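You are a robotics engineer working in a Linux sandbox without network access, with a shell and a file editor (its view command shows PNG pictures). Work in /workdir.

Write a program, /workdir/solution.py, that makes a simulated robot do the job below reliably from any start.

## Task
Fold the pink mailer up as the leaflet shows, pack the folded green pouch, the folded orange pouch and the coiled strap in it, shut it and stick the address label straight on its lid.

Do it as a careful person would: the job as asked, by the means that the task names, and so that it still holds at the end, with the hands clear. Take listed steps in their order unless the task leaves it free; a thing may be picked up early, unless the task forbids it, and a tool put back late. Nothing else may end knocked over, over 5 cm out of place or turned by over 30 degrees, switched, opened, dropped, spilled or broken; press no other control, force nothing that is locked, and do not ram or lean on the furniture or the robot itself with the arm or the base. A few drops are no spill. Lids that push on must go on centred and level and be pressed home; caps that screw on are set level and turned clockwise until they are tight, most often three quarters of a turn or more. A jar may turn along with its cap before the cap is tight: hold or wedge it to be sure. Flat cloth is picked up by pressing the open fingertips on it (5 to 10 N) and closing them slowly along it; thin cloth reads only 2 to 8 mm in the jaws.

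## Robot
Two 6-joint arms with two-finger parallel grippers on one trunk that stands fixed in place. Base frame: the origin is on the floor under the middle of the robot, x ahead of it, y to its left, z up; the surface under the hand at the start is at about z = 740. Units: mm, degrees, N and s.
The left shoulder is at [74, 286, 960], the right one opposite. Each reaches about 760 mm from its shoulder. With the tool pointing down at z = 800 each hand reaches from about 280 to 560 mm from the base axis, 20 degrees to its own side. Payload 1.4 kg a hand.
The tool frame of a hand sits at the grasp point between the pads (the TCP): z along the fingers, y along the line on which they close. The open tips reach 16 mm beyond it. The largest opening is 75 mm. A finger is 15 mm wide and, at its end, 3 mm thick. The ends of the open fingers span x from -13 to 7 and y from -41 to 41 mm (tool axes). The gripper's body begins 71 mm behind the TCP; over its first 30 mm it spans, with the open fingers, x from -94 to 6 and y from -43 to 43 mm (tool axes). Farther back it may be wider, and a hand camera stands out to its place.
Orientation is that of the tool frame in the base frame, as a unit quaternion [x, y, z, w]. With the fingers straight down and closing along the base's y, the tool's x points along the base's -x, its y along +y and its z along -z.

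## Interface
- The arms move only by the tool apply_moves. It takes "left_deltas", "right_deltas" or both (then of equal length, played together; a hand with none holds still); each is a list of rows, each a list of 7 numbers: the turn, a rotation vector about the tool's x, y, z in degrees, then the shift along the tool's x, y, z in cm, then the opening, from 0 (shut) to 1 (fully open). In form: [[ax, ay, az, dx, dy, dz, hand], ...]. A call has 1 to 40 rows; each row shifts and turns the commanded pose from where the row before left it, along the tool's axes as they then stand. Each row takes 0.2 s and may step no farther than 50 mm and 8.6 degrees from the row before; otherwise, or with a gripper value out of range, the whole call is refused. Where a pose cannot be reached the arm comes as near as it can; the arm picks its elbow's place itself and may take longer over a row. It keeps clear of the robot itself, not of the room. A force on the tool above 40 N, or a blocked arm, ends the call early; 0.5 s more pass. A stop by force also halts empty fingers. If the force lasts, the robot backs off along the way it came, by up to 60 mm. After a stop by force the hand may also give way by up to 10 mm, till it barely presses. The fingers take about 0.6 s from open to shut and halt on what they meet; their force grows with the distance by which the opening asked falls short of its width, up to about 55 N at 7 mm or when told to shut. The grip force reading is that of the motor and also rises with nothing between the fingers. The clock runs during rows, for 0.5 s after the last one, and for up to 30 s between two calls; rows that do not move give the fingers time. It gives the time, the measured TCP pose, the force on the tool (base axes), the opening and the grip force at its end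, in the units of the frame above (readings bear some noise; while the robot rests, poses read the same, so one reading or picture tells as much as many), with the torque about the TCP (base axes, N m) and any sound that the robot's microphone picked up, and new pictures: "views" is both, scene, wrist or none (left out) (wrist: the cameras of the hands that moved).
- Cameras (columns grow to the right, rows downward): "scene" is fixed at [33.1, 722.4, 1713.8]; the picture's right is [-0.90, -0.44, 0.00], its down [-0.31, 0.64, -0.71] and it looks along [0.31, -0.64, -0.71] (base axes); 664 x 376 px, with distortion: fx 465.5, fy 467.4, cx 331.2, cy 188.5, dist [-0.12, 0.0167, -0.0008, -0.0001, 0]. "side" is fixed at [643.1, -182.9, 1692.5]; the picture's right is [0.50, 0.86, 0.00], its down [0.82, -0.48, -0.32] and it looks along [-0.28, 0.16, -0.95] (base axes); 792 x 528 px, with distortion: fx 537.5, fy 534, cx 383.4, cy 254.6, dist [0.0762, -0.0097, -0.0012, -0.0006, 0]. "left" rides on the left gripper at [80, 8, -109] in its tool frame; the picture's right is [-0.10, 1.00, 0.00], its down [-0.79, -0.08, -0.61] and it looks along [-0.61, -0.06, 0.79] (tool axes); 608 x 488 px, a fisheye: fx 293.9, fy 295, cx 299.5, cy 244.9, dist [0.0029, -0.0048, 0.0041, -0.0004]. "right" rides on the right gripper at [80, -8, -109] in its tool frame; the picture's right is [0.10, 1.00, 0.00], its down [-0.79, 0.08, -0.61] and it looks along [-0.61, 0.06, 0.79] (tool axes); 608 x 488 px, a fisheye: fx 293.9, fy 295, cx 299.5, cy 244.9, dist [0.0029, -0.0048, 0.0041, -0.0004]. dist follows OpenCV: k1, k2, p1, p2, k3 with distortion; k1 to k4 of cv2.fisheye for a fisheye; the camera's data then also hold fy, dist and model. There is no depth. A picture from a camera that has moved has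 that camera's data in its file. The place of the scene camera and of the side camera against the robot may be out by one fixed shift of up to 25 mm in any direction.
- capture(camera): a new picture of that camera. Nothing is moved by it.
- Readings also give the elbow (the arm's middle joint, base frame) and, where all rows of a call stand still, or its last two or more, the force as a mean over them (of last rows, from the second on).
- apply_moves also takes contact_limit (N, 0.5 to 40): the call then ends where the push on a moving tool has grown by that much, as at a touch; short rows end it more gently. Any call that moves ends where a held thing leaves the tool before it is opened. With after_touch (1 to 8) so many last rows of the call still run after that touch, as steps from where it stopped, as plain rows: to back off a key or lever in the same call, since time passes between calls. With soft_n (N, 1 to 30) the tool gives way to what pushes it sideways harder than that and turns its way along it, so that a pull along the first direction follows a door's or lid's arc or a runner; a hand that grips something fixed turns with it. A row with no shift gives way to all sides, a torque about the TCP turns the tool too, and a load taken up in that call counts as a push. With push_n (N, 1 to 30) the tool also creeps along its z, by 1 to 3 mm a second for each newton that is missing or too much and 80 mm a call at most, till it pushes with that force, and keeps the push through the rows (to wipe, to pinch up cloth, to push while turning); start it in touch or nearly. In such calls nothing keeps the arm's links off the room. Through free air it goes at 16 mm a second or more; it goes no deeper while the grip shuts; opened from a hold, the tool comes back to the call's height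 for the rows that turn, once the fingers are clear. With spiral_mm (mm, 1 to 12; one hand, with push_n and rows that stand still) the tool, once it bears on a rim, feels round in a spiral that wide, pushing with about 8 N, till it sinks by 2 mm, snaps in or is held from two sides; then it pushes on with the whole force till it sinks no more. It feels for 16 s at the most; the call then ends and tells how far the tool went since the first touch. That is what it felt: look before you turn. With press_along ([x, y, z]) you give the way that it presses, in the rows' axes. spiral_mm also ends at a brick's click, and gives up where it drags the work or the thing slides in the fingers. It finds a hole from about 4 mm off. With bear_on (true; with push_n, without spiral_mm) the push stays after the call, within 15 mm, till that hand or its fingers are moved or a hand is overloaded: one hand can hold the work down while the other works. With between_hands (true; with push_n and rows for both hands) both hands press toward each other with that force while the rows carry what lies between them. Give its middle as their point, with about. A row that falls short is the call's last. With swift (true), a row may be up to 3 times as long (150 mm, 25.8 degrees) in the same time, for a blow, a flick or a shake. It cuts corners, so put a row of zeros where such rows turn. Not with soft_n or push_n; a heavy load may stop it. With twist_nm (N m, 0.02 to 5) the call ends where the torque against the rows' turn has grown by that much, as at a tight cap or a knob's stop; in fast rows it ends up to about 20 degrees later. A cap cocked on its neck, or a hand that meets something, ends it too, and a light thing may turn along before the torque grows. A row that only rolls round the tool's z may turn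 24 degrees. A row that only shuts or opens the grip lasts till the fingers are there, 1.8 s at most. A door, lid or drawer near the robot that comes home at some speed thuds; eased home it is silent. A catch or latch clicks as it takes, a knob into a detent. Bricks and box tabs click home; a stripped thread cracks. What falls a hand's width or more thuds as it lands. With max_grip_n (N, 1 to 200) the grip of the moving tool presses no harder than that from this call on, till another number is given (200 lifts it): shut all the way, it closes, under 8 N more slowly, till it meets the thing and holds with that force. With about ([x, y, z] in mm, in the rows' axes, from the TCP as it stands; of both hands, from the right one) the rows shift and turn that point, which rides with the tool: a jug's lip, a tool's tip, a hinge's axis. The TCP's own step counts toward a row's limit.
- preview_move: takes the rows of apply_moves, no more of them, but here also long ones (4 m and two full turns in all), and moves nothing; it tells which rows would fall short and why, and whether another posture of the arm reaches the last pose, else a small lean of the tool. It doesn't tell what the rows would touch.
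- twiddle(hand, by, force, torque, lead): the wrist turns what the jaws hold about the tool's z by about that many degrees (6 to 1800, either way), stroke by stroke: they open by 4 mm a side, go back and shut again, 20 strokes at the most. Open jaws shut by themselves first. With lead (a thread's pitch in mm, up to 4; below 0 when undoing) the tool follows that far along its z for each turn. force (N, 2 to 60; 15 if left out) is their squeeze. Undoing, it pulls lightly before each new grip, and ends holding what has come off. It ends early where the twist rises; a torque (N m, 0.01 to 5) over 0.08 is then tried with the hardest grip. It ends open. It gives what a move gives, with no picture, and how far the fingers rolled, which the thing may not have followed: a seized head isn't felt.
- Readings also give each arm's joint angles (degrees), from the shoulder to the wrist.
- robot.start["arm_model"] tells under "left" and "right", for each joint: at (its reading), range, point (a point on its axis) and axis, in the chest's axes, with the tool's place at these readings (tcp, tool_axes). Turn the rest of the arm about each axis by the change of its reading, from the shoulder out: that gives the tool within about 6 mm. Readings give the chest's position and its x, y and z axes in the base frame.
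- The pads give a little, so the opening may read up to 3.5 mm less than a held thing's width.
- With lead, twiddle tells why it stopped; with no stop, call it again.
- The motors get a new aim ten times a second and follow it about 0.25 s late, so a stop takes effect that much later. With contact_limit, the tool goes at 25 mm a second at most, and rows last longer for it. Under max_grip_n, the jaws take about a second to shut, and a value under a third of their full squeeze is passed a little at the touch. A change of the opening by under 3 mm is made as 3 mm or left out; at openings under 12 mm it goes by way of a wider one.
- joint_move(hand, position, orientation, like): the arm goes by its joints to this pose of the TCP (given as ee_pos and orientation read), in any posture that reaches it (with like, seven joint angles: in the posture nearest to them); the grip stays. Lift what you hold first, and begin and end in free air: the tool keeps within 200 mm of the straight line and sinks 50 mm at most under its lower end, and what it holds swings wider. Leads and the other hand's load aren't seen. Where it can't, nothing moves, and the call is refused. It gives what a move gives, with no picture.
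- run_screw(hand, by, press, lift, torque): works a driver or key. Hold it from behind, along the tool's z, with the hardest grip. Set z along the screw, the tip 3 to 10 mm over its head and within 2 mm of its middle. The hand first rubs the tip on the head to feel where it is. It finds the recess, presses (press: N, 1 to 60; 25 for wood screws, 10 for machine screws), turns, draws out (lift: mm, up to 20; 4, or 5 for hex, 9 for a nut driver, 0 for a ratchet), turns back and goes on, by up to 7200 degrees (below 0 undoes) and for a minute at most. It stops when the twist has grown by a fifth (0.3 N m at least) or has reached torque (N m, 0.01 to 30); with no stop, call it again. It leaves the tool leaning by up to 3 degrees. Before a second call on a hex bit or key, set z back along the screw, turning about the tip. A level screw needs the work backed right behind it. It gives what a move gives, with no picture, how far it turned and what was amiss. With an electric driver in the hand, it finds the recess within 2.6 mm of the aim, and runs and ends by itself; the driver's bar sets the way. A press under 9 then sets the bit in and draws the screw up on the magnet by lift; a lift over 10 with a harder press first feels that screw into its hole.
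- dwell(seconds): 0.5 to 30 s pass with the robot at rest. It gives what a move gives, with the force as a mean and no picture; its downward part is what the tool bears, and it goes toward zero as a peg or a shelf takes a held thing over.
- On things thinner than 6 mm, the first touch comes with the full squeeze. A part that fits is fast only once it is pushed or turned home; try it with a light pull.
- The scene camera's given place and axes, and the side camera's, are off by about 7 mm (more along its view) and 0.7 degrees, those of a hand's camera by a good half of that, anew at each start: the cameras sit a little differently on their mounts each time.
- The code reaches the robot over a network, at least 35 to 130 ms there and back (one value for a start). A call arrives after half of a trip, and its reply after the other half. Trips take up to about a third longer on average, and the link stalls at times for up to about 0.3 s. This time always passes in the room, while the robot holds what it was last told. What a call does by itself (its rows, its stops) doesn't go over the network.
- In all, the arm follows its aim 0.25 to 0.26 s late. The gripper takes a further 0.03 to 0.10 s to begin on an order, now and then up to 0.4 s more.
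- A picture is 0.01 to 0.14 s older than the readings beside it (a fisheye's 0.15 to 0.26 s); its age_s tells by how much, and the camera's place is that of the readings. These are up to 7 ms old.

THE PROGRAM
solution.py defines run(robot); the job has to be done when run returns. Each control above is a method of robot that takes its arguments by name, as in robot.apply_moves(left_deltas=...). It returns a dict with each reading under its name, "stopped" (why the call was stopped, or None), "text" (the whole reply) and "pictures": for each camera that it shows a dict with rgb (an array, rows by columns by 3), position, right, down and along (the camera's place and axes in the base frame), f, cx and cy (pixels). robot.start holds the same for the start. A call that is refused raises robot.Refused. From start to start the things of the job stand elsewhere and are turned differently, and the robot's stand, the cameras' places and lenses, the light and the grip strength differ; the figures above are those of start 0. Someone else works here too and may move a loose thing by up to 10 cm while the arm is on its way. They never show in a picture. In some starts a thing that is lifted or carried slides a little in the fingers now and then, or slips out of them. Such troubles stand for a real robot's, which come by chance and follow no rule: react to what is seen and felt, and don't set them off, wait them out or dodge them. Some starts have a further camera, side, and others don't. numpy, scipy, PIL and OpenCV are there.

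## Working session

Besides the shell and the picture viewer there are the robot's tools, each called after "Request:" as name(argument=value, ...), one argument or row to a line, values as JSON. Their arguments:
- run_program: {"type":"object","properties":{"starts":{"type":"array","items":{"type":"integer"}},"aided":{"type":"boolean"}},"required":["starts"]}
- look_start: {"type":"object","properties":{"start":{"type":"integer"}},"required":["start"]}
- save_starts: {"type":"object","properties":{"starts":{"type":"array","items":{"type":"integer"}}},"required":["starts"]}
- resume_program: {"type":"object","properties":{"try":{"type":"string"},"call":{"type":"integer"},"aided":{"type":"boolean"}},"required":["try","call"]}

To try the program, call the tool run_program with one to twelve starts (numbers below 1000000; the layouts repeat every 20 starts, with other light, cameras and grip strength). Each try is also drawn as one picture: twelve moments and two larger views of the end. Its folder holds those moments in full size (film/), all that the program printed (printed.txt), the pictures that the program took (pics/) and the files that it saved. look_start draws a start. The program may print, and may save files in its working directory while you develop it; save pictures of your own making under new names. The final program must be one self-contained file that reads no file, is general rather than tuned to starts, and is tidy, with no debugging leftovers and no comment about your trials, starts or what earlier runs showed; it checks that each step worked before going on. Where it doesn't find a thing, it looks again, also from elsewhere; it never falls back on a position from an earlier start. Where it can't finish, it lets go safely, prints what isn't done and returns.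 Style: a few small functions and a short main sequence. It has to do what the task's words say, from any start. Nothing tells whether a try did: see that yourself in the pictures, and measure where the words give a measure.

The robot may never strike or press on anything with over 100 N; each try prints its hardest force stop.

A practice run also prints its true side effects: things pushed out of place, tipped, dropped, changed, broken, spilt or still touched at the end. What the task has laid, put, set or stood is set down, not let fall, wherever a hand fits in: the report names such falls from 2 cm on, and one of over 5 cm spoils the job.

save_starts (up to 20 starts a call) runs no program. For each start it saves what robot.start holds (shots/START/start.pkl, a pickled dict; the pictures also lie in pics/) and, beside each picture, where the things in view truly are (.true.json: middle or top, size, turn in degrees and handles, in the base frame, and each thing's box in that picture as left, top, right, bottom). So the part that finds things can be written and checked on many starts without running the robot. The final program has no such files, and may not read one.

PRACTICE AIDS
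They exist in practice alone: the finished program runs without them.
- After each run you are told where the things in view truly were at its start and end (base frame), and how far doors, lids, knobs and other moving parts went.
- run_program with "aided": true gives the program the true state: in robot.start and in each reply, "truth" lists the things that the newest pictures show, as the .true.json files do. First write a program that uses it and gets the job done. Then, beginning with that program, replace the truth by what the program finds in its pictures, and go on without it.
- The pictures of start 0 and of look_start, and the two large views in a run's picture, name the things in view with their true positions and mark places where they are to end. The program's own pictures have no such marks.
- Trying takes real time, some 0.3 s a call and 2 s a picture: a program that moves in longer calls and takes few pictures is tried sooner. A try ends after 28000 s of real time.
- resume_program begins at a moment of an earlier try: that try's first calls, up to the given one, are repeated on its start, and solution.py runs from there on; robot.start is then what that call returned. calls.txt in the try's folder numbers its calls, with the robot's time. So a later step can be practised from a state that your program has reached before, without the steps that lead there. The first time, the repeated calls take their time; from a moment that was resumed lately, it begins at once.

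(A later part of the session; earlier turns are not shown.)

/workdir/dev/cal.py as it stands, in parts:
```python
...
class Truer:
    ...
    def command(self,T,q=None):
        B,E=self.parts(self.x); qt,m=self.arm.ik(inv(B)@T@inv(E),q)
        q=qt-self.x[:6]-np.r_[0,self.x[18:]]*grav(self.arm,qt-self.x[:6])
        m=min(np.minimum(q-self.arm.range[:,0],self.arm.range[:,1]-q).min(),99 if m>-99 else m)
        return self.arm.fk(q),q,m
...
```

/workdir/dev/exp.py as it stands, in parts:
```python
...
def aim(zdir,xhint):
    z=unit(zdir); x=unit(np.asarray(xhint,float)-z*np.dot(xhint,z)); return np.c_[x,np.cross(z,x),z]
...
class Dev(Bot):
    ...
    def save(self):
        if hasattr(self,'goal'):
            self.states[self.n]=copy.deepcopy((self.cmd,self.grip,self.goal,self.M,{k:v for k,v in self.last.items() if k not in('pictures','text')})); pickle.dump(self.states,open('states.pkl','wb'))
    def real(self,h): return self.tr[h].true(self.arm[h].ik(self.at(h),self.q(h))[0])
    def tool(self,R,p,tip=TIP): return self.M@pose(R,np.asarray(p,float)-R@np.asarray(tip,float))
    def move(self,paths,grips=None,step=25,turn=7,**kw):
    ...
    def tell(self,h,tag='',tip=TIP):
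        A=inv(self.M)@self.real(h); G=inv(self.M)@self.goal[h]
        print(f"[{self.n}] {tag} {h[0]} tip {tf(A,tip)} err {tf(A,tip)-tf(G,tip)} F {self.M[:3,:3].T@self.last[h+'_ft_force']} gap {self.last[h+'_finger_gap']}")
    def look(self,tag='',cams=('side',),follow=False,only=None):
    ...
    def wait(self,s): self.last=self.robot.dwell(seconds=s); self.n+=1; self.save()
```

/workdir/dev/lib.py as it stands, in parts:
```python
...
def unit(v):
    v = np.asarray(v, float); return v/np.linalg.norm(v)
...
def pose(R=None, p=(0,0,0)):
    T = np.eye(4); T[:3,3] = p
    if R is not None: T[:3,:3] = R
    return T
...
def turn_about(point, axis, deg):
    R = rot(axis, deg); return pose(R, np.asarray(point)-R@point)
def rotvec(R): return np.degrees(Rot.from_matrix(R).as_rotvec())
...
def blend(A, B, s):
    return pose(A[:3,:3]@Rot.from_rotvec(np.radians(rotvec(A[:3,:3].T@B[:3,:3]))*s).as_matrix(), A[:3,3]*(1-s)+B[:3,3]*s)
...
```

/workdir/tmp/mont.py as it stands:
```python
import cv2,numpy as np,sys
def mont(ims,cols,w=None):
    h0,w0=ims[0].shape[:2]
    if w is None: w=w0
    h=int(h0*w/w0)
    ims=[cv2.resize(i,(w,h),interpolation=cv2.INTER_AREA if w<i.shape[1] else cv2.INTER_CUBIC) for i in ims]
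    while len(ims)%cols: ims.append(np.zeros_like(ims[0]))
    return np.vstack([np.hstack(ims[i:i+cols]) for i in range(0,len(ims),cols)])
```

Request:
run_program(
  starts=[1],
  aided=true,
)

```text
start 1: the program ran to its end; ended at 39 s after 27 calls; force stops 0; side effects: post box is still touched; picture: runs/015_start1/film.png
truly, at the start (base frame, mm): pink mailer middle [390.0, 30.0, 741.0], turned -79.0 degrees; folded green pouch middle [590.0, -368.0, 749.0], turned -75.0 degrees; pink mailer inside top [394.0, 31.0, 743.0], turned -79.0 degrees; folded orange pouch middle [447.0, -394.0, 749.0], turned 95.0 degrees; coiled strap middle [584.0, -140.0, 749.0], turned -96.0 degrees; address label middle [617.0, 230.0, 815.0], turned -74.0 degrees; pink mailer left inner wall middle [353.0, 220.0, 741.0], turned to 0.0 degrees (shut 90.0, open 0.0); pink mailer left wall top middle [359.0, 188.0, 741.0], turned to 0.0 degrees (shut 90.0, open 0.0); pink mailer left outer wall middle [366.0, 154.0, 741.0], turned to -0.0 degrees (shut 90.0, open 0.0); pink mailer left front ear middle [283.0, 129.0, 741.0], turned to -0.0 degrees (shut 90.0, open 0.0); pink mailer left back ear middle [452.0, 162.0, 741.0], turned to 0.0 degrees (shut 90.0, open 0.0); pink mailer left lid wing middle [539.0, 168.0, 741.0], turned to 0.0 degrees (shut 90.0, open 0.0)
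truly, at the end (base frame, mm): pink mailer middle [330.0, 2.0, 741.0], turned -88.0 degrees; folded green pouch middle [590.0, -368.0, 749.0], turned -75.0 degrees; pink mailer inside top [334.0, 2.0, 743.0], turned -88.0 degrees; folded orange pouch middle [447.0, -394.0, 749.0], turned 95.0 degrees; coiled strap middle [584.0, -140.0, 749.0], turned -96.0 degrees; address label middle [617.0, 230.0, 815.0], turned -74.0 degrees; pink mailer left outer wall middle [326.0, 128.0, 742.0], turned to 0.0 degrees (shut 90.0, open 0.0); pink mailer front wall middle [243.0, -1.0, 742.0], turned to 0.0 degrees (shut 90.0, open 0.0); pink mailer back wall middle [417.0, 5.0, 742.0], turned to 0.0 degrees (shut 90.0, open 0.0); pink mailer right lid wing middle [507.0, -99.0, 742.0], turned to 0.0 degrees (shut 90.0, open 0.0); pink mailer left front ear middle [240.0, 116.0, 742.0], turned to 0.0 degrees (shut 90.0, open 0.0); pink mailer left back ear middle [412.0, 122.0, 742.0], turned to 0.1 degrees (shut 90.0, open 0.0); pink mailer right back ear middle [420.0, -113.0, 742.0], turned to 0.1 degrees (shut 90.0, open 0.0); pink mailer left wall top middle [325.0, 162.0, 742.0], turned to 0.0 degrees (shut 90.0, open 0.0); pink mailer left inner wall middle [324.0, 195.0, 742.0], turned to 0.0 degrees (shut 90.0, open 0.0); pink mailer lid middle [502.0, 7.0, 742.0], turned to -0.0 degrees (shut 90.0, open 0.0)
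truly, parts that move: pink mailer left inner wall turns from 90 (shut) to 0 (open) degrees: 0 at the start, 0 to 0 on the way, 0 at the end; pink mailer left wall top turns from 90 (shut) to 0 (open) degrees: 0 at the start, 0 to 0 on the way, 0 at the end; pink mailer left outer wall turns from 90 (shut) to 0 (open) degrees: -0 at the start, -0 to -0 on the way, 0 at the end; pink mailer left front ear turns from 90 (shut) to 0 (open) degrees: -0 at the start, -0 to -0 on the way, 0 at the end; pink mailer left back ear turns from 90 (shut) to 0 (open) degrees: 0 at the start, 0 to 0.1 on the way, 0.1 at the end; pink mailer left lid wing turns from 90 (shut) to 0 (open) degrees: 0 at the start, 0 to 0 on the way, 0 at the end; pink mailer right back ear turns from 90 (shut) to 0 (open) degrees: 0 at the start, 0 to 0.1 on the way, 0.1 at the end; pink mailer right wall top turns from 90 (shut) to 0 (open) degrees: 0 at the start, 0 to 0 on the way, 0 at the end
```

```bash
cd /workdir; cat $(ls -d runs/* | tail -1)/log.txt; python tmp/show.py last all 0-99 5 300
```

```text
[4]  l tip [-143.8   76.5    0.7] err [-6.8  6.5  4.7] F [0.1 3.2 1.5] gap 0.0
[4]  r tip [149.2  78.5   1. ] err [12.2  8.5  5. ] F [1.1 1.9 1.1] gap 0.0
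[5] sq t=8.8 moved [ 1.  -0.2] 0 z 742.0 tilt 0 | 
[6]  l tip [-154.5   91.7    0.6] err [-17.5  21.7   4.6] F [-4.7  2.7  5.1] gap 0.0
[6]  r tip [134.5  85.6   1. ] err [-2.5 15.6  5. ] F [0.2 3.2 2.4] gap 0.0
[9] dragged t=14.5 moved [-5. 14.] 1 z 742.0 tilt 0 | 
[12]  l tip [-38.1   1.2   0.9] err [ 1.9  1.2 16.9] F [-3.7 -1.4  7.6] gap 0.0
[12]  r tip [149.4 172.9   1.9] err [-0.6  0.9  4.9] F [-0.4 -1.6  2. ] gap 0.0
[13] down t=19.0 moved [ 3.  -0.1] 0 z 741.0 tilt 0 | 
[14]  r tip [133.4 173.    1.7] err [11.4  1.   4.7] F [ 4.4 -3.3  1.4] gap 0.0
[15] pre t=21.1 moved [ 3.  -0.1] 1 z 741.0 tilt 0 | 
[16]  r tip [125.6 171.4   6.2] err [ 4.6 -0.1 -3.8] F [-0.  -0.1 -0.6] gap 0.0
[17] z10 t=23.6 moved [3.  0.9] 1 z 741.0 tilt 0 | 
[18]  r tip [122.9 170.2  15.2] err [ 2.9 -0.1 -4.8] F [-0.9  3.5 -1.8] gap 0.0
[19] z20 t=25.7 moved [3.  0.9] 1 z 741.0 tilt 0 | 
[20]  r tip [121.9 167.8  31.7] err [ 3.4  0.9 -3.3] F [-0.6  1.2 -1.3] gap 0.0
[21] z35 t=28.6 moved [3.  0.9] 1 z 741.0 tilt 0 | 
[22]  r tip [119.9 160.8  45.6] err [ 2.9 -0.8 -4.4] F [ 0.9  0.2 -0.2] gap 0.0
[23] z50 t=31.5 moved [3.  0.9] 1 z 741.0 tilt 0 | 
[24]  r tip [116.7 153.   66.6] err [ 1.7  1.4 -3.4] F [ 0.1  1.5 -0.4] gap 0.0
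[25] z70 t=35.2 moved [3.  0.9] 1 z 741.0 tilt 0 | 
[26]  r tip [114.5 139.7  87.2] err [ 1.5  1.5 -2.8] F [-0.1  1.3 -0.8] gap 0.0
[27] z90 t=39.3 moved [3.  0.9] 1 z 741.0 tilt 0 | 
/workdir/runs/015_start1 10
```

```bash
cd /workdir
cat > solution.py <<'E'
import sys; sys.path.insert(0,'/workdir/dev')
from exp import *
def run(robot):
    b=Dev(robot,('015_start1',13))
    for k,(ln,fw,pre) in enumerate(((10,10,14),)):
        RR=aim([-np.tan(np.radians(ln)),np.tan(np.radians(fw)),-1],[0,-1,0]); tip=[0,37.5*np.sign(RR[0,1]),16]
        b.move({'right':b.goal['right']@pose(None,[0,0,-30])})
        b.move({'right':b.tool(RR,[150,172,30],tip)},{'right':1})
        b.move({'right':b.tool(RR,[150,172,10],tip)})
        b.move({'right':b.tool(RR,[150,172,-2],tip)},step=4); b.tell('right','',tip)
        b.move({'right':b.tool(RR,[139-pre,172,-2],tip)},step=4); b.tell('right','',tip); b.look('pre',('right',))
        for z in (6,12,20,35,50,70,90):
            b.move({'right':b.tool(RR,[139-pre-z*.1,172-z*z/240,z],tip)},step=1); b.tell('right','',tip); b.look(f'z{z}',('right',))
E
```

```text
(no output)
```

Request:
resume_program(
  try="015_start1",
  call=13,
  aided=true,
)

```text
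start 1: the program ran to its end; ended at 51 s after 20 calls; force stops 0; side effects: post box is still touched; picture: runs/016_start1/film.png
truly, at the start (base frame, mm): pink mailer middle [390.0, 30.0, 741.0], turned -79.0 degrees; folded green pouch middle [590.0, -368.0, 749.0], turned -75.0 degrees; pink mailer inside top [394.0, 31.0, 743.0], turned -79.0 degrees; folded orange pouch middle [447.0, -394.0, 749.0], turned 95.0 degrees; coiled strap middle [584.0, -140.0, 749.0], turned -96.0 degrees; address label middle [617.0, 230.0, 815.0], turned -74.0 degrees; pink mailer left inner wall middle [353.0, 220.0, 741.0], turned to 0.0 degrees (shut 90.0, open 0.0); pink mailer left wall top middle [359.0, 188.0, 741.0], turned to 0.0 degrees (shut 90.0, open 0.0); pink mailer left outer wall middle [366.0, 154.0, 741.0], turned to -0.0 degrees (shut 90.0, open 0.0); pink mailer left front ear middle [283.0, 129.0, 741.0], turned to -0.0 degrees (shut 90.0, open 0.0); pink mailer left back ear middle [452.0, 162.0, 741.0], turned to 0.0 degrees (shut 90.0, open 0.0); pink mailer left lid wing middle [539.0, 168.0, 741.0], turned to 0.0 degrees (shut 90.0, open 0.0)
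truly, at the end (base frame, mm): pink mailer middle [329.0, 2.0, 741.0], turned -89.0 degrees; folded green pouch middle [590.0, -368.0, 749.0], turned -75.0 degrees; pink mailer inside top [333.0, 2.0, 743.0], turned -89.0 degrees; folded orange pouch middle [447.0, -394.0, 749.0], turned 95.0 degrees; coiled strap middle [584.0, -140.0, 749.0], turned -96.0 degrees; address label middle [617.0, 230.0, 815.0], turned -74.0 degrees; pink mailer left outer wall middle [326.0, 128.0, 742.0], turned to 0.0 degrees (shut 90.0, open 0.0); pink mailer front wall middle [243.0, -1.0, 742.0], turned to 0.0 degrees (shut 90.0, open 0.0); pink mailer back wall middle [417.0, 4.0, 741.0], turned to -0.0 degrees (shut 90.0, open 0.0); pink mailer left front ear middle [241.0, 117.0, 742.0], turned to 0.0 degrees (shut 90.0, open 0.0); pink mailer left back ear middle [412.0, 121.0, 742.0], turned to 0.1 degrees (shut 90.0, open 0.0); pink mailer left wall top middle [325.0, 162.0, 742.0], turned to 0.0 degrees (shut 90.0, open 0.0); pink mailer right lid wing middle [505.0, -101.0, 742.0], turned to 1.2 degrees (shut 90.0, open 0.0); pink mailer right back ear middle [418.0, -114.0, 742.0], turned to 0.1 degrees (shut 90.0, open 0.0); pink mailer lid middle [502.0, 6.0, 741.0], turned to -0.0 degrees (shut 90.0, open 0.0); pink mailer left inner wall middle [325.0, 195.0, 742.0], turned to 0.0 degrees (shut 90.0, open 0.0)
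truly, parts that move: pink mailer left inner wall turns from 90 (shut) to 0 (open) degrees: 0 at the start, 0 to 0 on the way, 0 at the end; pink mailer left wall top turns from 90 (shut) to 0 (open) degrees: 0 at the start, 0 to 0 on the way, 0 at the end; pink mailer left outer wall turns from 90 (shut) to 0 (open) degrees: -0 at the start, -0 to -0 on the way, 0 at the end; pink mailer left front ear turns from 90 (shut) to 0 (open) degrees: -0 at the start, -0 to -0 on the way, 0 at the end; pink mailer left back ear turns from 90 (shut) to 0 (open) degrees: 0 at the start, 0 to 0.1 on the way, 0.1 at the end; pink mailer left lid wing turns from 90 (shut) to 0 (open) degrees: 0 at the start, 0 to 0 on the way, 0 at the end; pink mailer right back ear turns from 90 (shut) to 0 (open) degrees: 0 at the start, 0 to 0.1 on the way, 0.1 at the end; pink mailer right wall top turns from 90 (shut) to 0 (open) degrees: 0 at the start, 0 to 0 on the way, 0 at the end
```

```bash
cd /workdir; cat $(ls -d runs/* | tail -1)/log.txt; python tmp/show.py last all 0-99 4 380
```

```text
[17]  r tip [149.1 173.    2.8] err [-0.9  1.   4.8] F [-0.4  1.8 -0.5] gap 75.1
[18]  r tip [134.8 172.5   1.2] err [9.8 0.5 3.2] F [ 4.  -5.1  1.8] gap 75.1
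[19] pre t=25.2 moved [ 3.  -0.1] 0 z 741.0 tilt 0 | 
[20]  r tip [135.  172.9   3.4] err [10.6  1.1 -2.6] F [ 1.4 -0.4 -1.1] gap 75.1
[21] z6 t=27.7 moved [ 3.  -0.1] 0 z 741.0 tilt 0 | Rwing=2
[22]  r tip [134.9 172.8   6.3] err [11.1  1.4 -5.7] F [ 2.   0.8 -1.3] gap 75.1
[23] z12 t=30.0 moved [ 3.  -0.1] 0 z 741.0 tilt 0 | bwall=1 Rwing=3
[24]  r tip [127.  169.8  16.9] err [ 4.  -0.5 -3.1] F [ 0.4 -0.1 -0.7] gap 75.1
[25] z20 t=32.5 moved [ 3.  -0.1] 0 z 741.0 tilt 0 | Rwing=1
[26]  r tip [125.8 167.1  30.6] err [ 4.3  0.2 -4.4] F [-1.7  4.4 -0.3] gap 75.1
[27] z35 t=36.4 moved [ 3.  -0.1] 0 z 741.0 tilt 0 | Rwing=1
[28]  r tip [124.1 162.7  46.2] err [ 4.1  1.2 -3.8] F [-0.1 -1.  -0.9] gap 75.1
[29] z50 t=40.3 moved [ 3.  -0.1] 0 z 741.0 tilt 0 | Rwing=1
[30]  r tip [121.5 154.6  66.8] err [ 3.5  3.  -3.2] F [-0.4  2.4 -1.4] gap 75.1
[31] z70 t=45.6 moved [ 3.  -0.1] 0 z 741.0 tilt 0 | Rwing=1
[32]  r tip [120.2 141.5  87.6] err [ 4.2  3.2 -2.4] F [-2.5  4.1 -0.4] gap 75.1
[33] z90 t=51.3 moved [ 3.  -0.1] 0 z 741.0 tilt 0 | Rwing=1
/workdir/runs/016_start1 8
```

View /workdir/tmp/o.png

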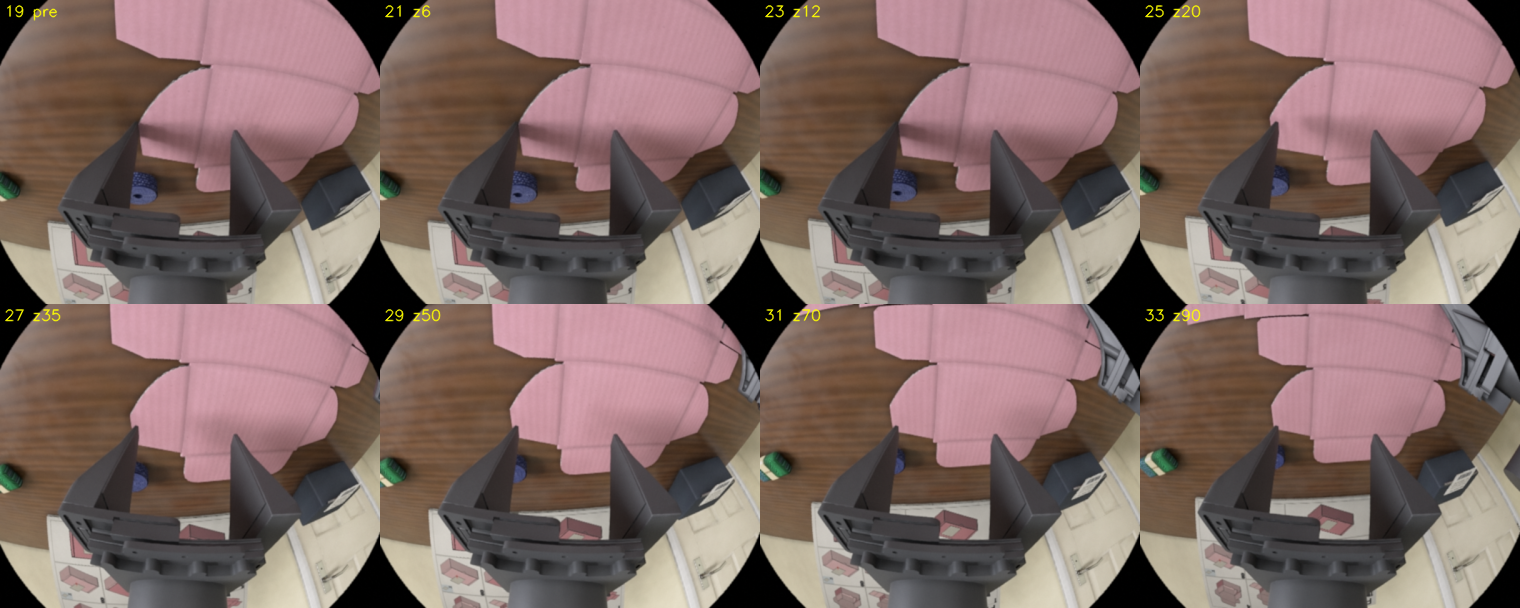

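```bash
cd /workdir; cat > solution.py <<'E'
import sys; sys.path.insert(0,'/workdir/dev')
from exp import *
def run(robot):
    b=Dev(robot,('015_start1',13))
    def trial(name,e,n,ln,fw,pre,seq,xh=[0,-1,0]):
        n=np.array(n,float); e=np.array(e,float); t=np.cross(Z,n); t*=np.sign(t[1]+1e-3*-t[0])
        RR=aim(-n*np.tan(np.radians(ln))+t*np.tan(np.radians(fw))-Z,xh); tip=[0,37.5*np.sign(RR[:,1]@n),16]
        P=lambda d,z: b.tool(RR,e-n*d+Z*z,tip)
        b.move({'right':pose(None,[0,0,40])@b.goal['right']})
        b.move({'right':[P(-12,40),P(-12,10)]},{'right':1})
        b.move({'right':[P(-12,-2),P(pre,-2)]},step=4); b.tell('right',name,tip)
        for d,z,st in seq:
            b.move({'right':P(pre+d,z)},step=st); b.tell('right','',tip); b.look(f'{name} z{z}',('right',))
        b.move({'right':P(-30,25)}); b.look(f'{name} free',('right',),True)
    trial('wing',[139,172,0],[1,0,0],15,8,20,[(0,10,3),(6,-2,3),(10,-2,3),(10,15,3),(10,30,3)])
    trial('chain',[222,0,0],[1,0,0],15,0,20,[(0,10,3),(6,-2,3),(10,-2,3),(10,15,3),(10,30,3)])
    trial('ear',[144,-82,0],[1,0,0],15,0,20,[(0,10,3),(6,-2,3),(10,-2,3),(10,15,3),(10,30,3)])
E
```

```text
(no output)
```

Request:
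resume_program(
  try="015_start1",
  call=13,
  aided=true,
)

```text
start 1: the program ran to its end; ended at 64 s after 45 calls; force stops 0; side effects: post box is still touched; picture: runs/017_start1/film.png
truly, at the start (base frame, mm): pink mailer middle [390.0, 30.0, 741.0], turned -79.0 degrees; folded green pouch middle [590.0, -368.0, 749.0], turned -75.0 degrees; pink mailer inside top [394.0, 31.0, 743.0], turned -79.0 degrees; folded orange pouch middle [447.0, -394.0, 749.0], turned 95.0 degrees; coiled strap middle [584.0, -140.0, 749.0], turned -96.0 degrees; address label middle [617.0, 230.0, 815.0], turned -74.0 degrees; pink mailer left inner wall middle [353.0, 220.0, 741.0], turned to 0.0 degrees (shut 90.0, open 0.0); pink mailer left wall top middle [359.0, 188.0, 741.0], turned to 0.0 degrees (shut 90.0, open 0.0); pink mailer left outer wall middle [366.0, 154.0, 741.0], turned to -0.0 degrees (shut 90.0, open 0.0); pink mailer left front ear middle [283.0, 129.0, 741.0], turned to -0.0 degrees (shut 90.0, open 0.0); pink mailer left back ear middle [452.0, 162.0, 741.0], turned to 0.0 degrees (shut 90.0, open 0.0); pink mailer left lid wing middle [539.0, 168.0, 741.0], turned to 0.0 degrees (shut 90.0, open 0.0)
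truly, at the end (base frame, mm): pink mailer middle [329.0, 2.0, 741.0], turned -90.0 degrees; folded green pouch middle [590.0, -368.0, 749.0], turned -75.0 degrees; pink mailer inside top [333.0, 2.0, 743.0], turned -90.0 degrees; folded orange pouch middle [447.0, -394.0, 749.0], turned 95.0 degrees; coiled strap middle [584.0, -140.0, 749.0], turned -96.0 degrees; address label middle [617.0, 230.0, 815.0], turned -74.0 degrees; pink mailer right front ear middle [244.0, -116.0, 745.0], turned to 6.9 degrees (shut 90.0, open 0.0); pink mailer left outer wall middle [329.0, 129.0, 742.0], turned to 0.0 degrees (shut 90.0, open 0.0); pink mailer right wall top middle [330.0, -158.0, 742.0], turned to 0.0 degrees (shut 90.0, open 0.0); pink mailer right outer wall middle [330.0, -124.0, 742.0], turned to 0.0 degrees (shut 90.0, open 0.0); pink mailer front wall middle [243.0, 2.0, 741.0], turned to -0.0 degrees (shut 90.0, open 0.0); pink mailer back wall middle [417.0, 3.0, 741.0], turned to 0.0 degrees (shut 90.0, open 0.0); pink mailer right inner wall middle [331.0, -192.0, 742.0], turned to 0.2 degrees (shut 90.0, open 0.0); pink mailer left front ear middle [243.0, 119.0, 742.0], turned to 0.0 degrees (shut 90.0, open 0.0); pink mailer left back ear middle [414.0, 120.0, 742.0], turned to 0.1 degrees (shut 90.0, open 0.0); pink mailer left wall top middle [329.0, 162.0, 742.0], turned to 0.0 degrees (shut 90.0, open 0.0)
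truly, parts that move: pink mailer left inner wall turns from 90 (shut) to 0 (open) degrees: 0 at the start, 0 to 0 on the way, 0 at the end; pink mailer left wall top turns from 90 (shut) to 0 (open) degrees: 0 at the start, 0 to 0 on the way, 0 at the end; pink mailer left outer wall turns from 90 (shut) to 0 (open) degrees: -0 at the start, -0 to -0 on the way, 0 at the end; pink mailer left front ear turns from 90 (shut) to 0 (open) degrees: -0 at the start, -0 to -0 on the way, 0 at the end; pink mailer left back ear turns from 90 (shut) to 0 (open) degrees: 0 at the start, 0 to 0.1 on the way, 0.1 at the end; pink mailer left lid wing turns from 90 (shut) to 0 (open) degrees: 0 at the start, 0 to 0 on the way, 0 at the end; pink mailer right lid wing turns from 90 (shut) to 0 (open) degrees: 0 at the start, 0 to 0.2 on the way, 0 at the end; pink mailer right back ear turns from 90 (shut) to 0 (open) degrees: 0.1 at the start, 0.1 to 0.1 on the way, 0.1 at the end
```

```bash
cd /workdir; cat $(ls -d runs/* | tail -1)/log.txt | sed 's/ t=.*moved/ /; s/z 74.*tilt//; s/gap.*//'
```

```text
[16] wing r tip [134.1 172.4   0.8] err [15.1  0.4  2.8] F [ 4.2 -3.1  1.7] 
[17]  r tip [125.8 169.5   5.1] err [ 6.8 -2.5 -4.9] F [ 1.  -0.9 -0.8] 
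[18] wing z10  [3.  0.9] 1  0 | 
[19]  r tip [117.1 172.9   3.8] err [4.1 0.9 5.8] F [ 1.7 -2.3  0.9] 
[20] wing z-2  [3.  0.9] 1  0 | 
[21]  r tip [113.3 171.9   3.5] err [ 4.3 -0.1  5.5] F [ 2.7 -5.7  2.3] 
[22] wing z-2  [3.  0.9] 1  0 | 
[23]  r tip [112.7 169.9  10.3] err [ 3.7 -2.1 -4.7] F [-1.5  2.5 -1.9] 
[24] wing z15  [3.  0.9] 1  0 | 
[25]  r tip [112.5 169.7  25.3] err [ 3.5 -2.3 -4.7] F [-0.1  1.  -1.2] 
[26] wing z30  [3.  0.9] 1  0 | 
[28] wing free  [3.  0.9] 1  0 | 
[31] chain r tip [219.9  -0.9  -0.2] err [17.9 -0.9  1.8] F [ 3.4 -3.2  2.2] 
[32]  r tip [219.9  -0.8   6.2] err [17.9 -0.8 -3.8] F [ 3.1  0.4 -0.5] 
[33] chain z10  [ 1. -0.] 0  0 | Rout=2 Rtop=1
[34]  r tip [219.4  -0.7  -0.3] err [23.4 -0.7  1.7] F [ 5.8 -0.1  1.3] 
[35] chain z-2  [ 1. -0.] 0  0 | 
[36]  r tip [219.   -0.7  -0.2] err [27.  -0.7  1.8] F [ 7.4 -0.7  1.6] 
[37] chain z-2  [ 1. -0.] 0  0 | 
[38]  r tip [218.7  -0.7  11.7] err [26.7 -0.7 -3.3] F [ 5.7  1.5 -1.8] 
[39] chain z15  [ 1. -0.] 0  0 | Rinn=2 Rout=3 Rtop=2
[40]  r tip [215.4  -1.   27.6] err [23.4 -1.  -2.4] F [ 5.8  0.4 -0.1] 
[41] chain z30  [ 1. -0.] 0  0 | Rinn=6 Rout=6 Rtop=7
[43] chain free  [ 1. -0.] 0  0 | 
[46] ear r tip [141.3 -84.   -0.9] err [17.3 -2.   1.1] F [5.3 0.  4.2] 
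[47]  r tip [140.7 -84.7   5.7] err [16.7 -2.7 -4.3] F [ 2.9  0.4 -0.2] 
[48] ear z10  [0. 0.] 0  0 | Rfear=7
[49]  r tip [138.5 -88.1  -1.1] err [20.5 -6.1  0.9] F [4.3 0.  4.8] 
[50] ear z-2  [-1.  0.] -1  0 | 
[51]  r tip [138.  -88.1  -0.9] err [24.  -6.1  1.1] F [ 5.8 -0.4  3.6] 
[52] ear z-2  [-1.  0.] -1  0 | 
[53]  r tip [136.8 -88.6  10.6] err [22.8 -6.6 -4.4] F [ 4.4  0.  -1.1] 
[54] ear z15  [-1. -1.] -2  0 | Rfear=12
[55]  r tip [121.7 -84.7  29.2] err [ 7.7 -2.7 -0.8] F [ 0.8  0.2 -1.2] 
[56] ear z30  [-1. -1.] -2  0 | Rfear=7
[58] ear free  [-1. -1.] -2  0 | Rfear=7
```

```bash
cd /workdir
python - <<'E'
import re
s=open('dev/exp.py').read()
s+='''
    def path(self,paths,speed=120,spin=35,**kw):
        """paths: {hand: [(T,gap)...]} ; gap in mm or None"""
        paths={h:(p if isinstance(p,list) else [p]) for h,p in paths.items()}; n=max(map(len,paths.values()))
        seq={h:[] for h in paths}; gap={h:self.grip[h]*75 for h in paths}; q={h:self.q(h) for h in paths}; worst={h:(99,0) for h in paths}
        for i in range(n):
            nxt={h:p[min(i,len(p)-1)] for h,p in paths.items()}
            m=int(max(1,*[np.ceil(max(np.linalg.norm(nxt[h][0][:3,3]-self.goal[h][:3,3])*5/speed,np.linalg.norm(rotvec(self.goal[h][:3,:3].T@nxt[h][0][:3,:3]))*5/spin)-1e-6) for h in paths]))
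            for h,(T,g) in nxt.items():
                g=gap[h] if g is None else g
                for k in range(1,m+1):
                    C,q[h],mg=self.tr[h].command(blend(self.goal[h],T,k/m),q[h]); seq[h].append((C,gap[h]+(g-gap[h])*k/m))
                    if mg<worst[h][0]: worst[h]=(mg,q[h],i)
                self.goal[h]=T; gap[h]=g
        for h in paths:
            if worst[h][0]<2: print('  ?? margin',h,*worst[h])
            if worst[h][0]<-5: raise SystemExit
        for i in range(0,len(seq[h]),40):
            args={}
            for h in seq:
                rows=args[h+'_deltas']=[]
                for C,g in seq[h][i:i+40]:
                    D=inv(self.cmd[h])@C; self.cmd[h]=C; self.grip[h]=float(np.clip(g/75,0,1))
                    rows.append([float(x) for x in (*rotvec(D[:3,:3]),*(D[:3,3]/10),self.grip[h])])
            r=self.last=self.robot.apply_moves(**args,**kw); self.n+=1
            extra=[l[:200] for l in r['text'].split('\\n') if not l.startswith(('time_s','left_','right_','chest','left joints allow','right joints allow'))]
            if extra: print('  ..',self.n,extra)
            if r['stopped'] or 'out of reach' in r['text']:
                print('  !!',r['stopped'])
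                for h in seq: self.cmd[h]=self.at(h); self.goal[h]=self.real(h)
                break
        self.save(); return r
    def W(self,s,p,z,x=(0,-1,0),gap=0,pad=None,M=None,depth=0):
        """way point: fingertip at p in the mailer frame, mirrored for s=-1"""
        m=np.array([s,1,1.]); R=aim(m*z,m*x); tip=np.array([0,0,16.-depth])
        if pad is not None: tip[1]=gap/2*np.sign(R[:,1]@(m*pad))
        return (self.M if M is None else M)@pose(R,m*p-R@tip),gap
    def back(self,h,d,gap=None): return self.goal[h]@pose(None,[0,0,-d]),gap
    def up(self,h,d,gap=None): return pose(None,[0,0,d])@self.goal[h],gap
HAND={1:'right',-1:'left'}
def L(u,v=0): return unit([np.tan(np.radians(u)),np.tan(np.radians(v)),-1])
def polar(a): return np.array([np.cos(np.radians(a)),np.sin(np.radians(a))])
'''
open('dev/exp.py','w').write(s)
E
cat > solution.py <<'E'
import sys; sys.path.insert(0,'/workdir/dev')
from exp import *
def inner(b,s,a,gap,r=40,v=0):
    u,z=np.array([156.8,1.4])+6.8*polar(a/2)+r*polar(a); c,n=polar(a)
    return b.W(s,[u,v,z],[-c,0,-n],gap=gap)
def run(robot):
    b=Dev(robot,('015_start1',13)); s=1; h='right'
    b.look('',('side',),True)
    O=lambda u,z,ln=15,gap=36: b.W(s,[u,0,z],L(-ln),gap=gap,pad=X)
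    b.path({h:[b.up(h,40),O(235,40),O(235,10)]})
    b.path({h:[O(235,-2),O(197,-2)]},20); b.tell(h)
    b.path({h:[O(195,20),O(188,46)]},12); b.tell(h); b.look('up',(h,))
    b.path({h:[O(175,46,35)]},12); b.tell(h); b.look('in',(h,))
    b.path({h:[O(175,36,40)]},12); b.tell(h); b.look('in',(h,))
    b.path({h:[inner(b,s,55,10)]},20); b.tell(h); b.look('pre',(h,))
    b.path({h:[inner(b,s,55,0)]*3}); b.tell(h); b.look('pinch',(h,))
    b.path({'left':[b.up('left',60),(pose(DOWN,[330,330,900]),0)]})
    for a in (90,120,145):
        b.path({h:[inner(b,s,x,0) for x in np.arange(a-30,a+1,5)]},40); b.tell(h); b.look(f'a{a}',(h,'side'))
    b.wait(6)
    b.path({h:[inner(b,s,x,0) for x in np.arange(145,84,-5)]},40); b.tell(h); b.look(f'back',(h,))
E
```

```text
(no output)
```

Request:
resume_program(
  try="015_start1",
  call=13,
  aided=true,
)

```text
start 1: the program ran to its end; ended at 45 s after 20 calls; force stops 0; side effects: none; picture: runs/018_start1/film.png
truly, at the start (base frame, mm): pink mailer middle [390.0, 30.0, 741.0], turned -79.0 degrees; folded green pouch middle [590.0, -368.0, 749.0], turned -75.0 degrees; pink mailer inside top [394.0, 31.0, 743.0], turned -79.0 degrees; folded orange pouch middle [447.0, -394.0, 749.0], turned 95.0 degrees; coiled strap middle [584.0, -140.0, 749.0], turned -96.0 degrees; address label middle [617.0, 230.0, 815.0], turned -74.0 degrees; pink mailer left inner wall middle [353.0, 220.0, 741.0], turned to 0.0 degrees (shut 90.0, open 0.0); pink mailer left wall top middle [359.0, 188.0, 741.0], turned to 0.0 degrees (shut 90.0, open 0.0); pink mailer left outer wall middle [366.0, 154.0, 741.0], turned to -0.0 degrees (shut 90.0, open 0.0); pink mailer left front ear middle [283.0, 129.0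, 741.0], turned to -0.0 degrees (shut 90.0, open 0.0); pink mailer left back ear middle [452.0, 162.0, 741.0], turned to 0.0 degrees (shut 90.0, open 0.0); pink mailer left lid wing middle [539.0, 168.0, 741.0], turned to 0.0 degrees (shut 90.0, open 0.0)
truly, at the end (base frame, mm): pink mailer middle [330.0, 7.0, 741.0], turned -89.0 degrees; folded green pouch middle [590.0, -368.0, 749.0], turned -75.0 degrees; pink mailer inside top [334.0, 7.0, 743.0], turned -89.0 degrees; folded orange pouch middle [447.0, -394.0, 749.0], turned 95.0 degrees; coiled strap middle [584.0, -140.0, 749.0], turned -96.0 degrees; address label middle [617.0, 230.0, 815.0], turned -74.0 degrees; pink mailer right outer wall middle [333.0, -120.0, 742.0], turned to 0.0 degrees (shut 90.0, open 0.0); pink mailer right wall top middle [334.0, -154.0, 742.0], turned to 6.7 degrees (shut 90.0, open 0.0); pink mailer right inner wall middle [334.0, -186.0, 750.0], turned to 8.2 degrees (shut 90.0, open 0.0); pink mailer right front ear middle [247.0, -113.0, 742.0], turned to 0.0 degrees (shut 90.0, open 0.0); pink mailer right back ear middle [418.0, -109.0, 742.0], turned to 0.1 degrees (shut 90.0, open 0.0); pink mailer front wall middle [243.0, 5.0, 742.0], turned to 0.0 degrees (shut 90.0, open 0.0); pink mailer back wall middle [417.0, 9.0, 741.0], turned to -0.0 degrees (shut 90.0, open 0.0); pink mailer right lid wing middle [506.0, -97.0, 742.0], turned to 0.0 degrees (shut 90.0, open 0.0); pink mailer left inner wall middle [326.0, 200.0, 742.0], turned to 0.0 degrees (shut 90.0, open 0.0); pink mailer left wall top middle [327.0, 167.0, 742.0], turned to 0.0 degrees (shut 90.0, open 0.0)
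truly, parts that move: pink mailer left inner wall turns from 90 (shut) to 0 (open) degrees: 0 at the start, 0 to 0 on the way, 0 at the end; pink mailer left wall top turns from 90 (shut) to 0 (open) degrees: 0 at the start, 0 to 0 on the way, 0 at the end; pink mailer left outer wall turns from 90 (shut) to 0 (open) degrees: -0 at the start, -0 to -0 on the way, 0 at the end; pink mailer left front ear turns from 90 (shut) to 0 (open) degrees: -0 at the start, -0 to -0 on the way, 0 at the end; pink mailer left back ear turns from 90 (shut) to 0 (open) degrees: 0 at the start, 0 to 0.1 on the way, 0.1 at the end; pink mailer left lid wing turns from 90 (shut) to 0 (open) degrees: 0 at the start, 0 to 0 on the way, 0 at the end; pink mailer right lid wing turns from 90 (shut) to 0 (open) degrees: 0 at the start, 0 to 0 on the way, 0 at the end; pink mailer right back ear turns from 90 (shut) to 0 (open) degrees: 0.1 at the start, 0.1 to 0.1 on the way, 0.1 at the end
```

```bash
cd /workdir; cat > tmp/log.sh <<'E'
cat $(ls -d /workdir/runs/* | tail -1)/log.txt | sed 's/ moved/ mv/; s/ z 74[012].0 tilt 0//; s/  */ /g; s/\[ /[/g'
E
sh tmp/log.sh; python tmp/show.py last all 0-99 5 300
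```

```text
[14] t=19.0 mv [3. -0.1] 0 | 
[16] r tip [201.2 -0.5 3. ] err [21.6 -0.5 0.3] F [6. -1.2 4.4] gap 35.9
[17] r tip [192.1 -0.8 44.7] err [21.5 -0.8 -5.9] F [4.8 -0.3 0. ] gap 35.9
[18] up t=30.4 mv [0. 0.] 0 | Rinn=12 Rout=8 Rtop=12
[19] r tip [184.2 -0.8 53.2] err [24. -0.8 -3.1] F [9.1 -1.1 6.7] gap 35.9
[20] in t=31.7 mv [0. 0.] 0 | Rinn=25 Rtop=21
[21] r tip [194.2 0.1 40.1] err [33. 0.1 -7.5] F [12.5 -0.9 7.5] gap 36.3
[22] in t=33.5 mv [0. 0.] 0 | Rinn=19 Rtop=11
[23] r tip [203.6 -0.4 32.4] err [17.8 -0.4 -5. ] F [5.6 -1.9 2.8] gap 10.7
[24] pre t=35.5 mv [-4. 1.1] 0 | Rinn=17 Rtop=12
[25] r tip [188.8 -1.5 38.5] err [3. -1.5 1.2] F [-0.1 -0.7 0. ] gap 0.0
[26] pinch t=36.8 mv [-5. 1.1] 0 | Rinn=8 Rtop=7
[28] r tip [162.1 -0.3 47.7] err [0.5 -0.3 1.5] F [1.8 -2.7 0.1] gap 0.0
[30] a90 t=42.8 mv [-5. 1.1] 0 | Rinn=8 Rtop=7
[31] r tip [139.6 -0.2 43.8] err [-0.6 -0.2 1.9] F [1.8 -1.5 0.9] gap 0.0
[33] a120 t=45.0 mv [-5. 1.1] 0 | Rinn=8 Rtop=7
 ?? margin right -5.226824091777246 [48. 71.4 58.3 93.2 126.5 62.2] 6
/workdir/runs/018_start1 10
```

```bash
cd /workdir; cat > solution.py <<'E'
import sys; sys.path.insert(0,'/workdir/dev')
from exp import *
def run(robot):
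    b=Dev(robot,('018_start1',20)); s=1; h='right'
    O=lambda u,z,ln=15,gap=36: b.W(s,[u,0,z],L(-ln),gap=gap,pad=X)
    b.wait(2)
    b.path({h:[O(240,40,35),O(235,6,35)]},60); b.look('free',(h,))
    A=lambda a,ln=35,r=42: O(*(np.array([161,4])+r*polar(a)),ln)
    b.path({h:[A(5)]},40); b.tell(h); b.look('under',(h,))
    for a in (45,90,130,170,195):
        b.path({h:[A(x,35 if x<90 else 35-(x-90)/4) for x in np.arange(a-35,a+1,5)]},30); b.tell(h); b.look(f'a{a}',(h,))
    b.wait(4)
    b.path({h:[A(x,20,50) for x in np.arange(170,50,-10)]},60); b.tell(h); b.look(f'back',(h,'side'))
E
```

```text
(no output)
```

Request:
resume_program(
  try="018_start1",
  call=20,
  aided=true,
)

```text
start 1: the program ran to its end; ended at 59 s after 19 calls; force stops 0; side effects: post box is still touched; picture: runs/019_start1/film.png
truly, at the start (base frame, mm): pink mailer middle [390.0, 30.0, 741.0], turned -79.0 degrees; folded green pouch middle [590.0, -368.0, 749.0], turned -75.0 degrees; pink mailer inside top [394.0, 31.0, 743.0], turned -79.0 degrees; folded orange pouch middle [447.0, -394.0, 749.0], turned 95.0 degrees; coiled strap middle [584.0, -140.0, 749.0], turned -96.0 degrees; address label middle [617.0, 230.0, 815.0], turned -74.0 degrees; pink mailer left inner wall middle [353.0, 220.0, 741.0], turned to 0.0 degrees (shut 90.0, open 0.0); pink mailer left wall top middle [359.0, 188.0, 741.0], turned to 0.0 degrees (shut 90.0, open 0.0); pink mailer left outer wall middle [366.0, 154.0, 741.0], turned to -0.0 degrees (shut 90.0, open 0.0); pink mailer left front ear middle [283.0, 129.0, 741.0], turned to -0.0 degrees (shut 90.0, open 0.0); pink mailer left back ear middle [452.0, 162.0, 741.0], turned to 0.0 degrees (shut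 90.0, open 0.0); pink mailer left lid wing middle [539.0, 168.0, 741.0], turned to 0.0 degrees (shut 90.0, open 0.0)
truly, at the end (base frame, mm): pink mailer middle [329.0, 2.0, 741.0], turned -89.0 degrees; folded green pouch middle [590.0, -368.0, 749.0], turned -75.0 degrees; pink mailer inside top [333.0, 2.0, 743.0], turned -89.0 degrees; folded orange pouch middle [447.0, -394.0, 749.0], turned 95.0 degrees; coiled strap middle [584.0, -140.0, 749.0], turned -96.0 degrees; address label middle [617.0, 230.0, 815.0], turned -74.0 degrees; pink mailer right inner wall middle [334.0, -174.0, 791.0], turned to 10.2 degrees (shut 90.0, open 0.0); pink mailer right wall top middle [333.0, -154.0, 764.0], turned to 24.4 degrees (shut 90.0, open 0.0); pink mailer right outer wall middle [333.0, -123.0, 752.0], turned to 19.4 degrees (shut 90.0, open 0.0); pink mailer left outer wall middle [326.0, 128.0, 742.0], turned to 0.0 degrees (shut 90.0, open 0.0); pink mailer front wall middle [243.0, 0.0, 742.0], turned to 0.0 degrees (shut 90.0, open 0.0); pink mailer back wall middle [417.0, 4.0, 741.0], turned to -0.0 degrees (shut 90.0, open 0.0); pink mailer left front ear middle [241.0, 117.0, 742.0], turned to 0.0 degrees (shut 90.0, open 0.0); pink mailer left back ear middle [412.0, 121.0, 742.0], turned to 0.1 degrees (shut 90.0, open 0.0); pink mailer left wall top middle [326.0, 162.0, 742.0], turned to 0.0 degrees (shut 90.0, open 0.0); pink mailer right front ear middle [247.0, -118.0, 742.0], turned to 0.0 degrees (shut 90.0, open 0.0)
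truly, parts that move: pink mailer left inner wall turns from 90 (shut) to 0 (open) degrees: 0 at the start, 0 to 0 on the way, 0 at the end; pink mailer left wall top turns from 90 (shut) to 0 (open) degrees: 0 at the start, 0 to 0 on the way, 0 at the end; pink mailer left outer wall turns from 90 (shut) to 0 (open) degrees: -0 at the start, -0 to -0 on the way, 0 at the end; pink mailer left front ear turns from 90 (shut) to 0 (open) degrees: -0 at the start, -0 to -0 on the way, 0 at the end; pink mailer left back ear turns from 90 (shut) to 0 (open) degrees: 0 at the start, 0 to 0.1 on the way, 0.1 at the end; pink mailer left lid wing turns from 90 (shut) to 0 (open) degrees: 0 at the start, 0 to 0 on the way, 0 at the end; pink mailer right lid wing turns from 90 (shut) to 0 (open) degrees: 0 at the start, 0 to 0 on the way, 0 at the end; pink mailer right back ear turns from 90 (shut) to 0 (open) degrees: 0.1 at the start, 0.1 to 0.1 on the way, 0.1 at the end
```

```bash
cd /workdir; sh tmp/log.sh; python tmp/show.py last all 0-99 5 300
```

```text
[23] free t=36.8 mv [0. 0.] 0 | Rinn=10 Rtop=7
[24] r tip [193.4 -0.5 15.9] err [5.3 -0.5 -2.1] F [3.4 2.5 -2. ] gap 35.5
[25] under t=38.5 mv [0. 0.] 0 | Rinn=11 Rtop=9
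[26] r tip [181.3 -1.2 40.8] err [5.3 -1.2 -3.2] F [1.5 -0.1 -0.6] gap 35.5
[27] a45 t=40.8 mv [0. 0.] 0 | Rinn=19 Rout=5 Rtop=16
[28] r tip [154.8 -0.6 51.6] err [8.6 -0.6 -4.7] F [4. 2.9 -1.9] gap 35.9
[29] a90 t=43.3 mv [0. 0.] 0 | Rinn=20 Rout=18 Rtop=18
[30] r tip [127.9 -2.2 42.8] err [10.2 -2.2 -1. ] F [4.1 -2.2 1.3] gap 35.9
[31] a130 t=45.6 mv [0. 0.] 0 | Rinn=14 Rout=38 Rtop=13
[32] r tip [131.6 -2.7 16.1] err [29.3 -2.7 0.1] F [8. -1.9 5.1] gap 36.3
[33] a170 t=47.9 mv [0. 0.] 0 | Rinn=24 Rout=25 Rtop=29
[34] r tip [134.6 -2.9 8.2] err [32. -2.9 12.4] F [7.8 1.8 10.7] gap 36.3
[35] a195 t=50.5 mv [0. 0.] 0 | Rinn=20 Rout=18 Rtop=46
[37] r tip [168.2 -0.6 53.6] err [-0.9 -0.6 0.2] F [-0.8 1.1 0.5] gap 35.5
[39] back t=58.3 mv [0. 0.] 0 | Rinn=10 Rout=19 Rtop=24
/workdir/runs/019_start1 9
```

View /workdir/tmp/o.png

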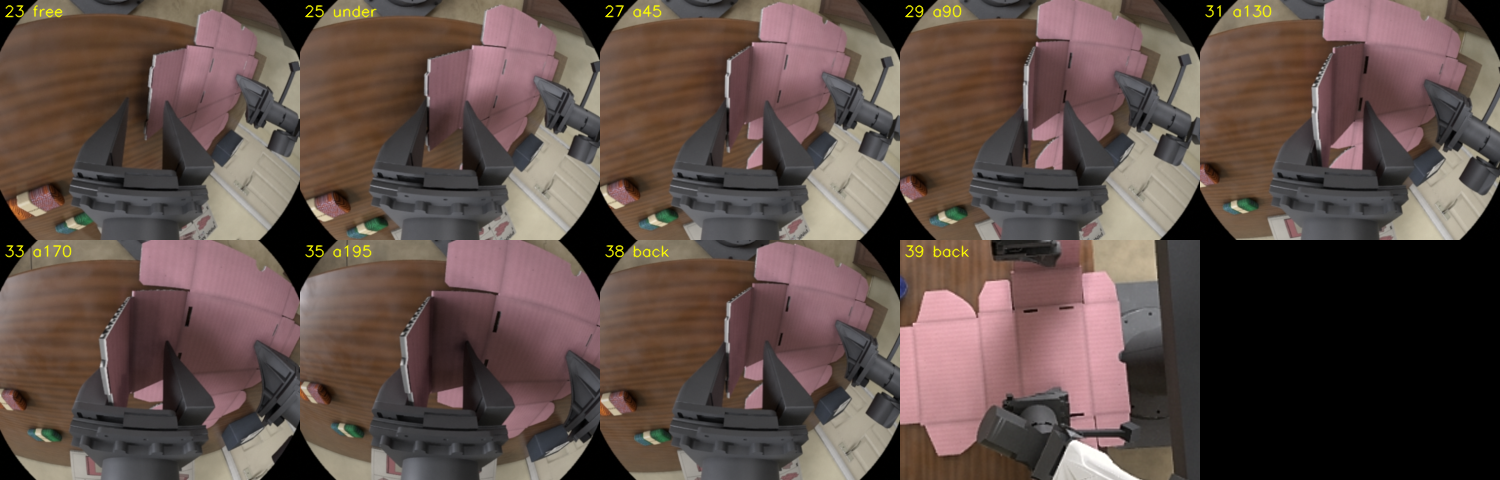

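```bash
cd /workdir; cat > solution.py <<'E'
import sys; sys.path.insert(0,'/workdir/dev')
from exp import *
def inner(b,s,a,gap,r=38,v=0,tilt=15,M=None):
    u,z=np.array([156.8,1.4])+6.8*polar(a/2)+r*polar(a); c,n=polar(a)
    return b.W(s,[u,v,z],[-c,np.tan(np.radians(tilt)),-n],gap=gap,M=M)
def run(robot):
    b=Dev(robot,('019_start1',23)); s=1; h='right'
    O=lambda u,z,ln=15,gap=36: b.W(s,[u,0,z],L(-ln),gap=gap,pad=X)
    b.path({h:[O(235,5,45),O(200,6,45),O(192,22,45)]},40); b.tell(h); b.look('under',(h,))
    b.path({h:[inner(b,s,45,12)]},30); b.tell(h); b.look('pre',(h,))
    b.path({h:[inner(b,s,45,0)]*3}); b.tell(h); b.look('pinch',(h,))
    b.path({'left':[b.up('left',60),(pose(DOWN,[330,330,900]),0)]})
    for a0,a in ((45,90),(90,140)):
        b.path({h:[inner(b,s,x,0) for x in np.arange(a0,a+1,5)]},60); b.tell(h); b.look(f'a{a}',(h,))
    b.wait(6); b.look('held',(h,))
    b.path({h:[inner(b,s,x,0) for x in np.arange(140,79,-5)]},60); b.tell(h); b.look(f'back',(h,))
    for pitch in (12,20):
        M=b.M@turn_about([0,-117,0],X,pitch)
        b.path({h:[inner(b,s,80,0,M=M)]},40); b.tell(h); T=b.look(f'p{pitch}',(h,'left','scene')); print({k:t['centre'][2] for k,t in T.items() if 'now' in t})
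E
```

```text
(no output)
```

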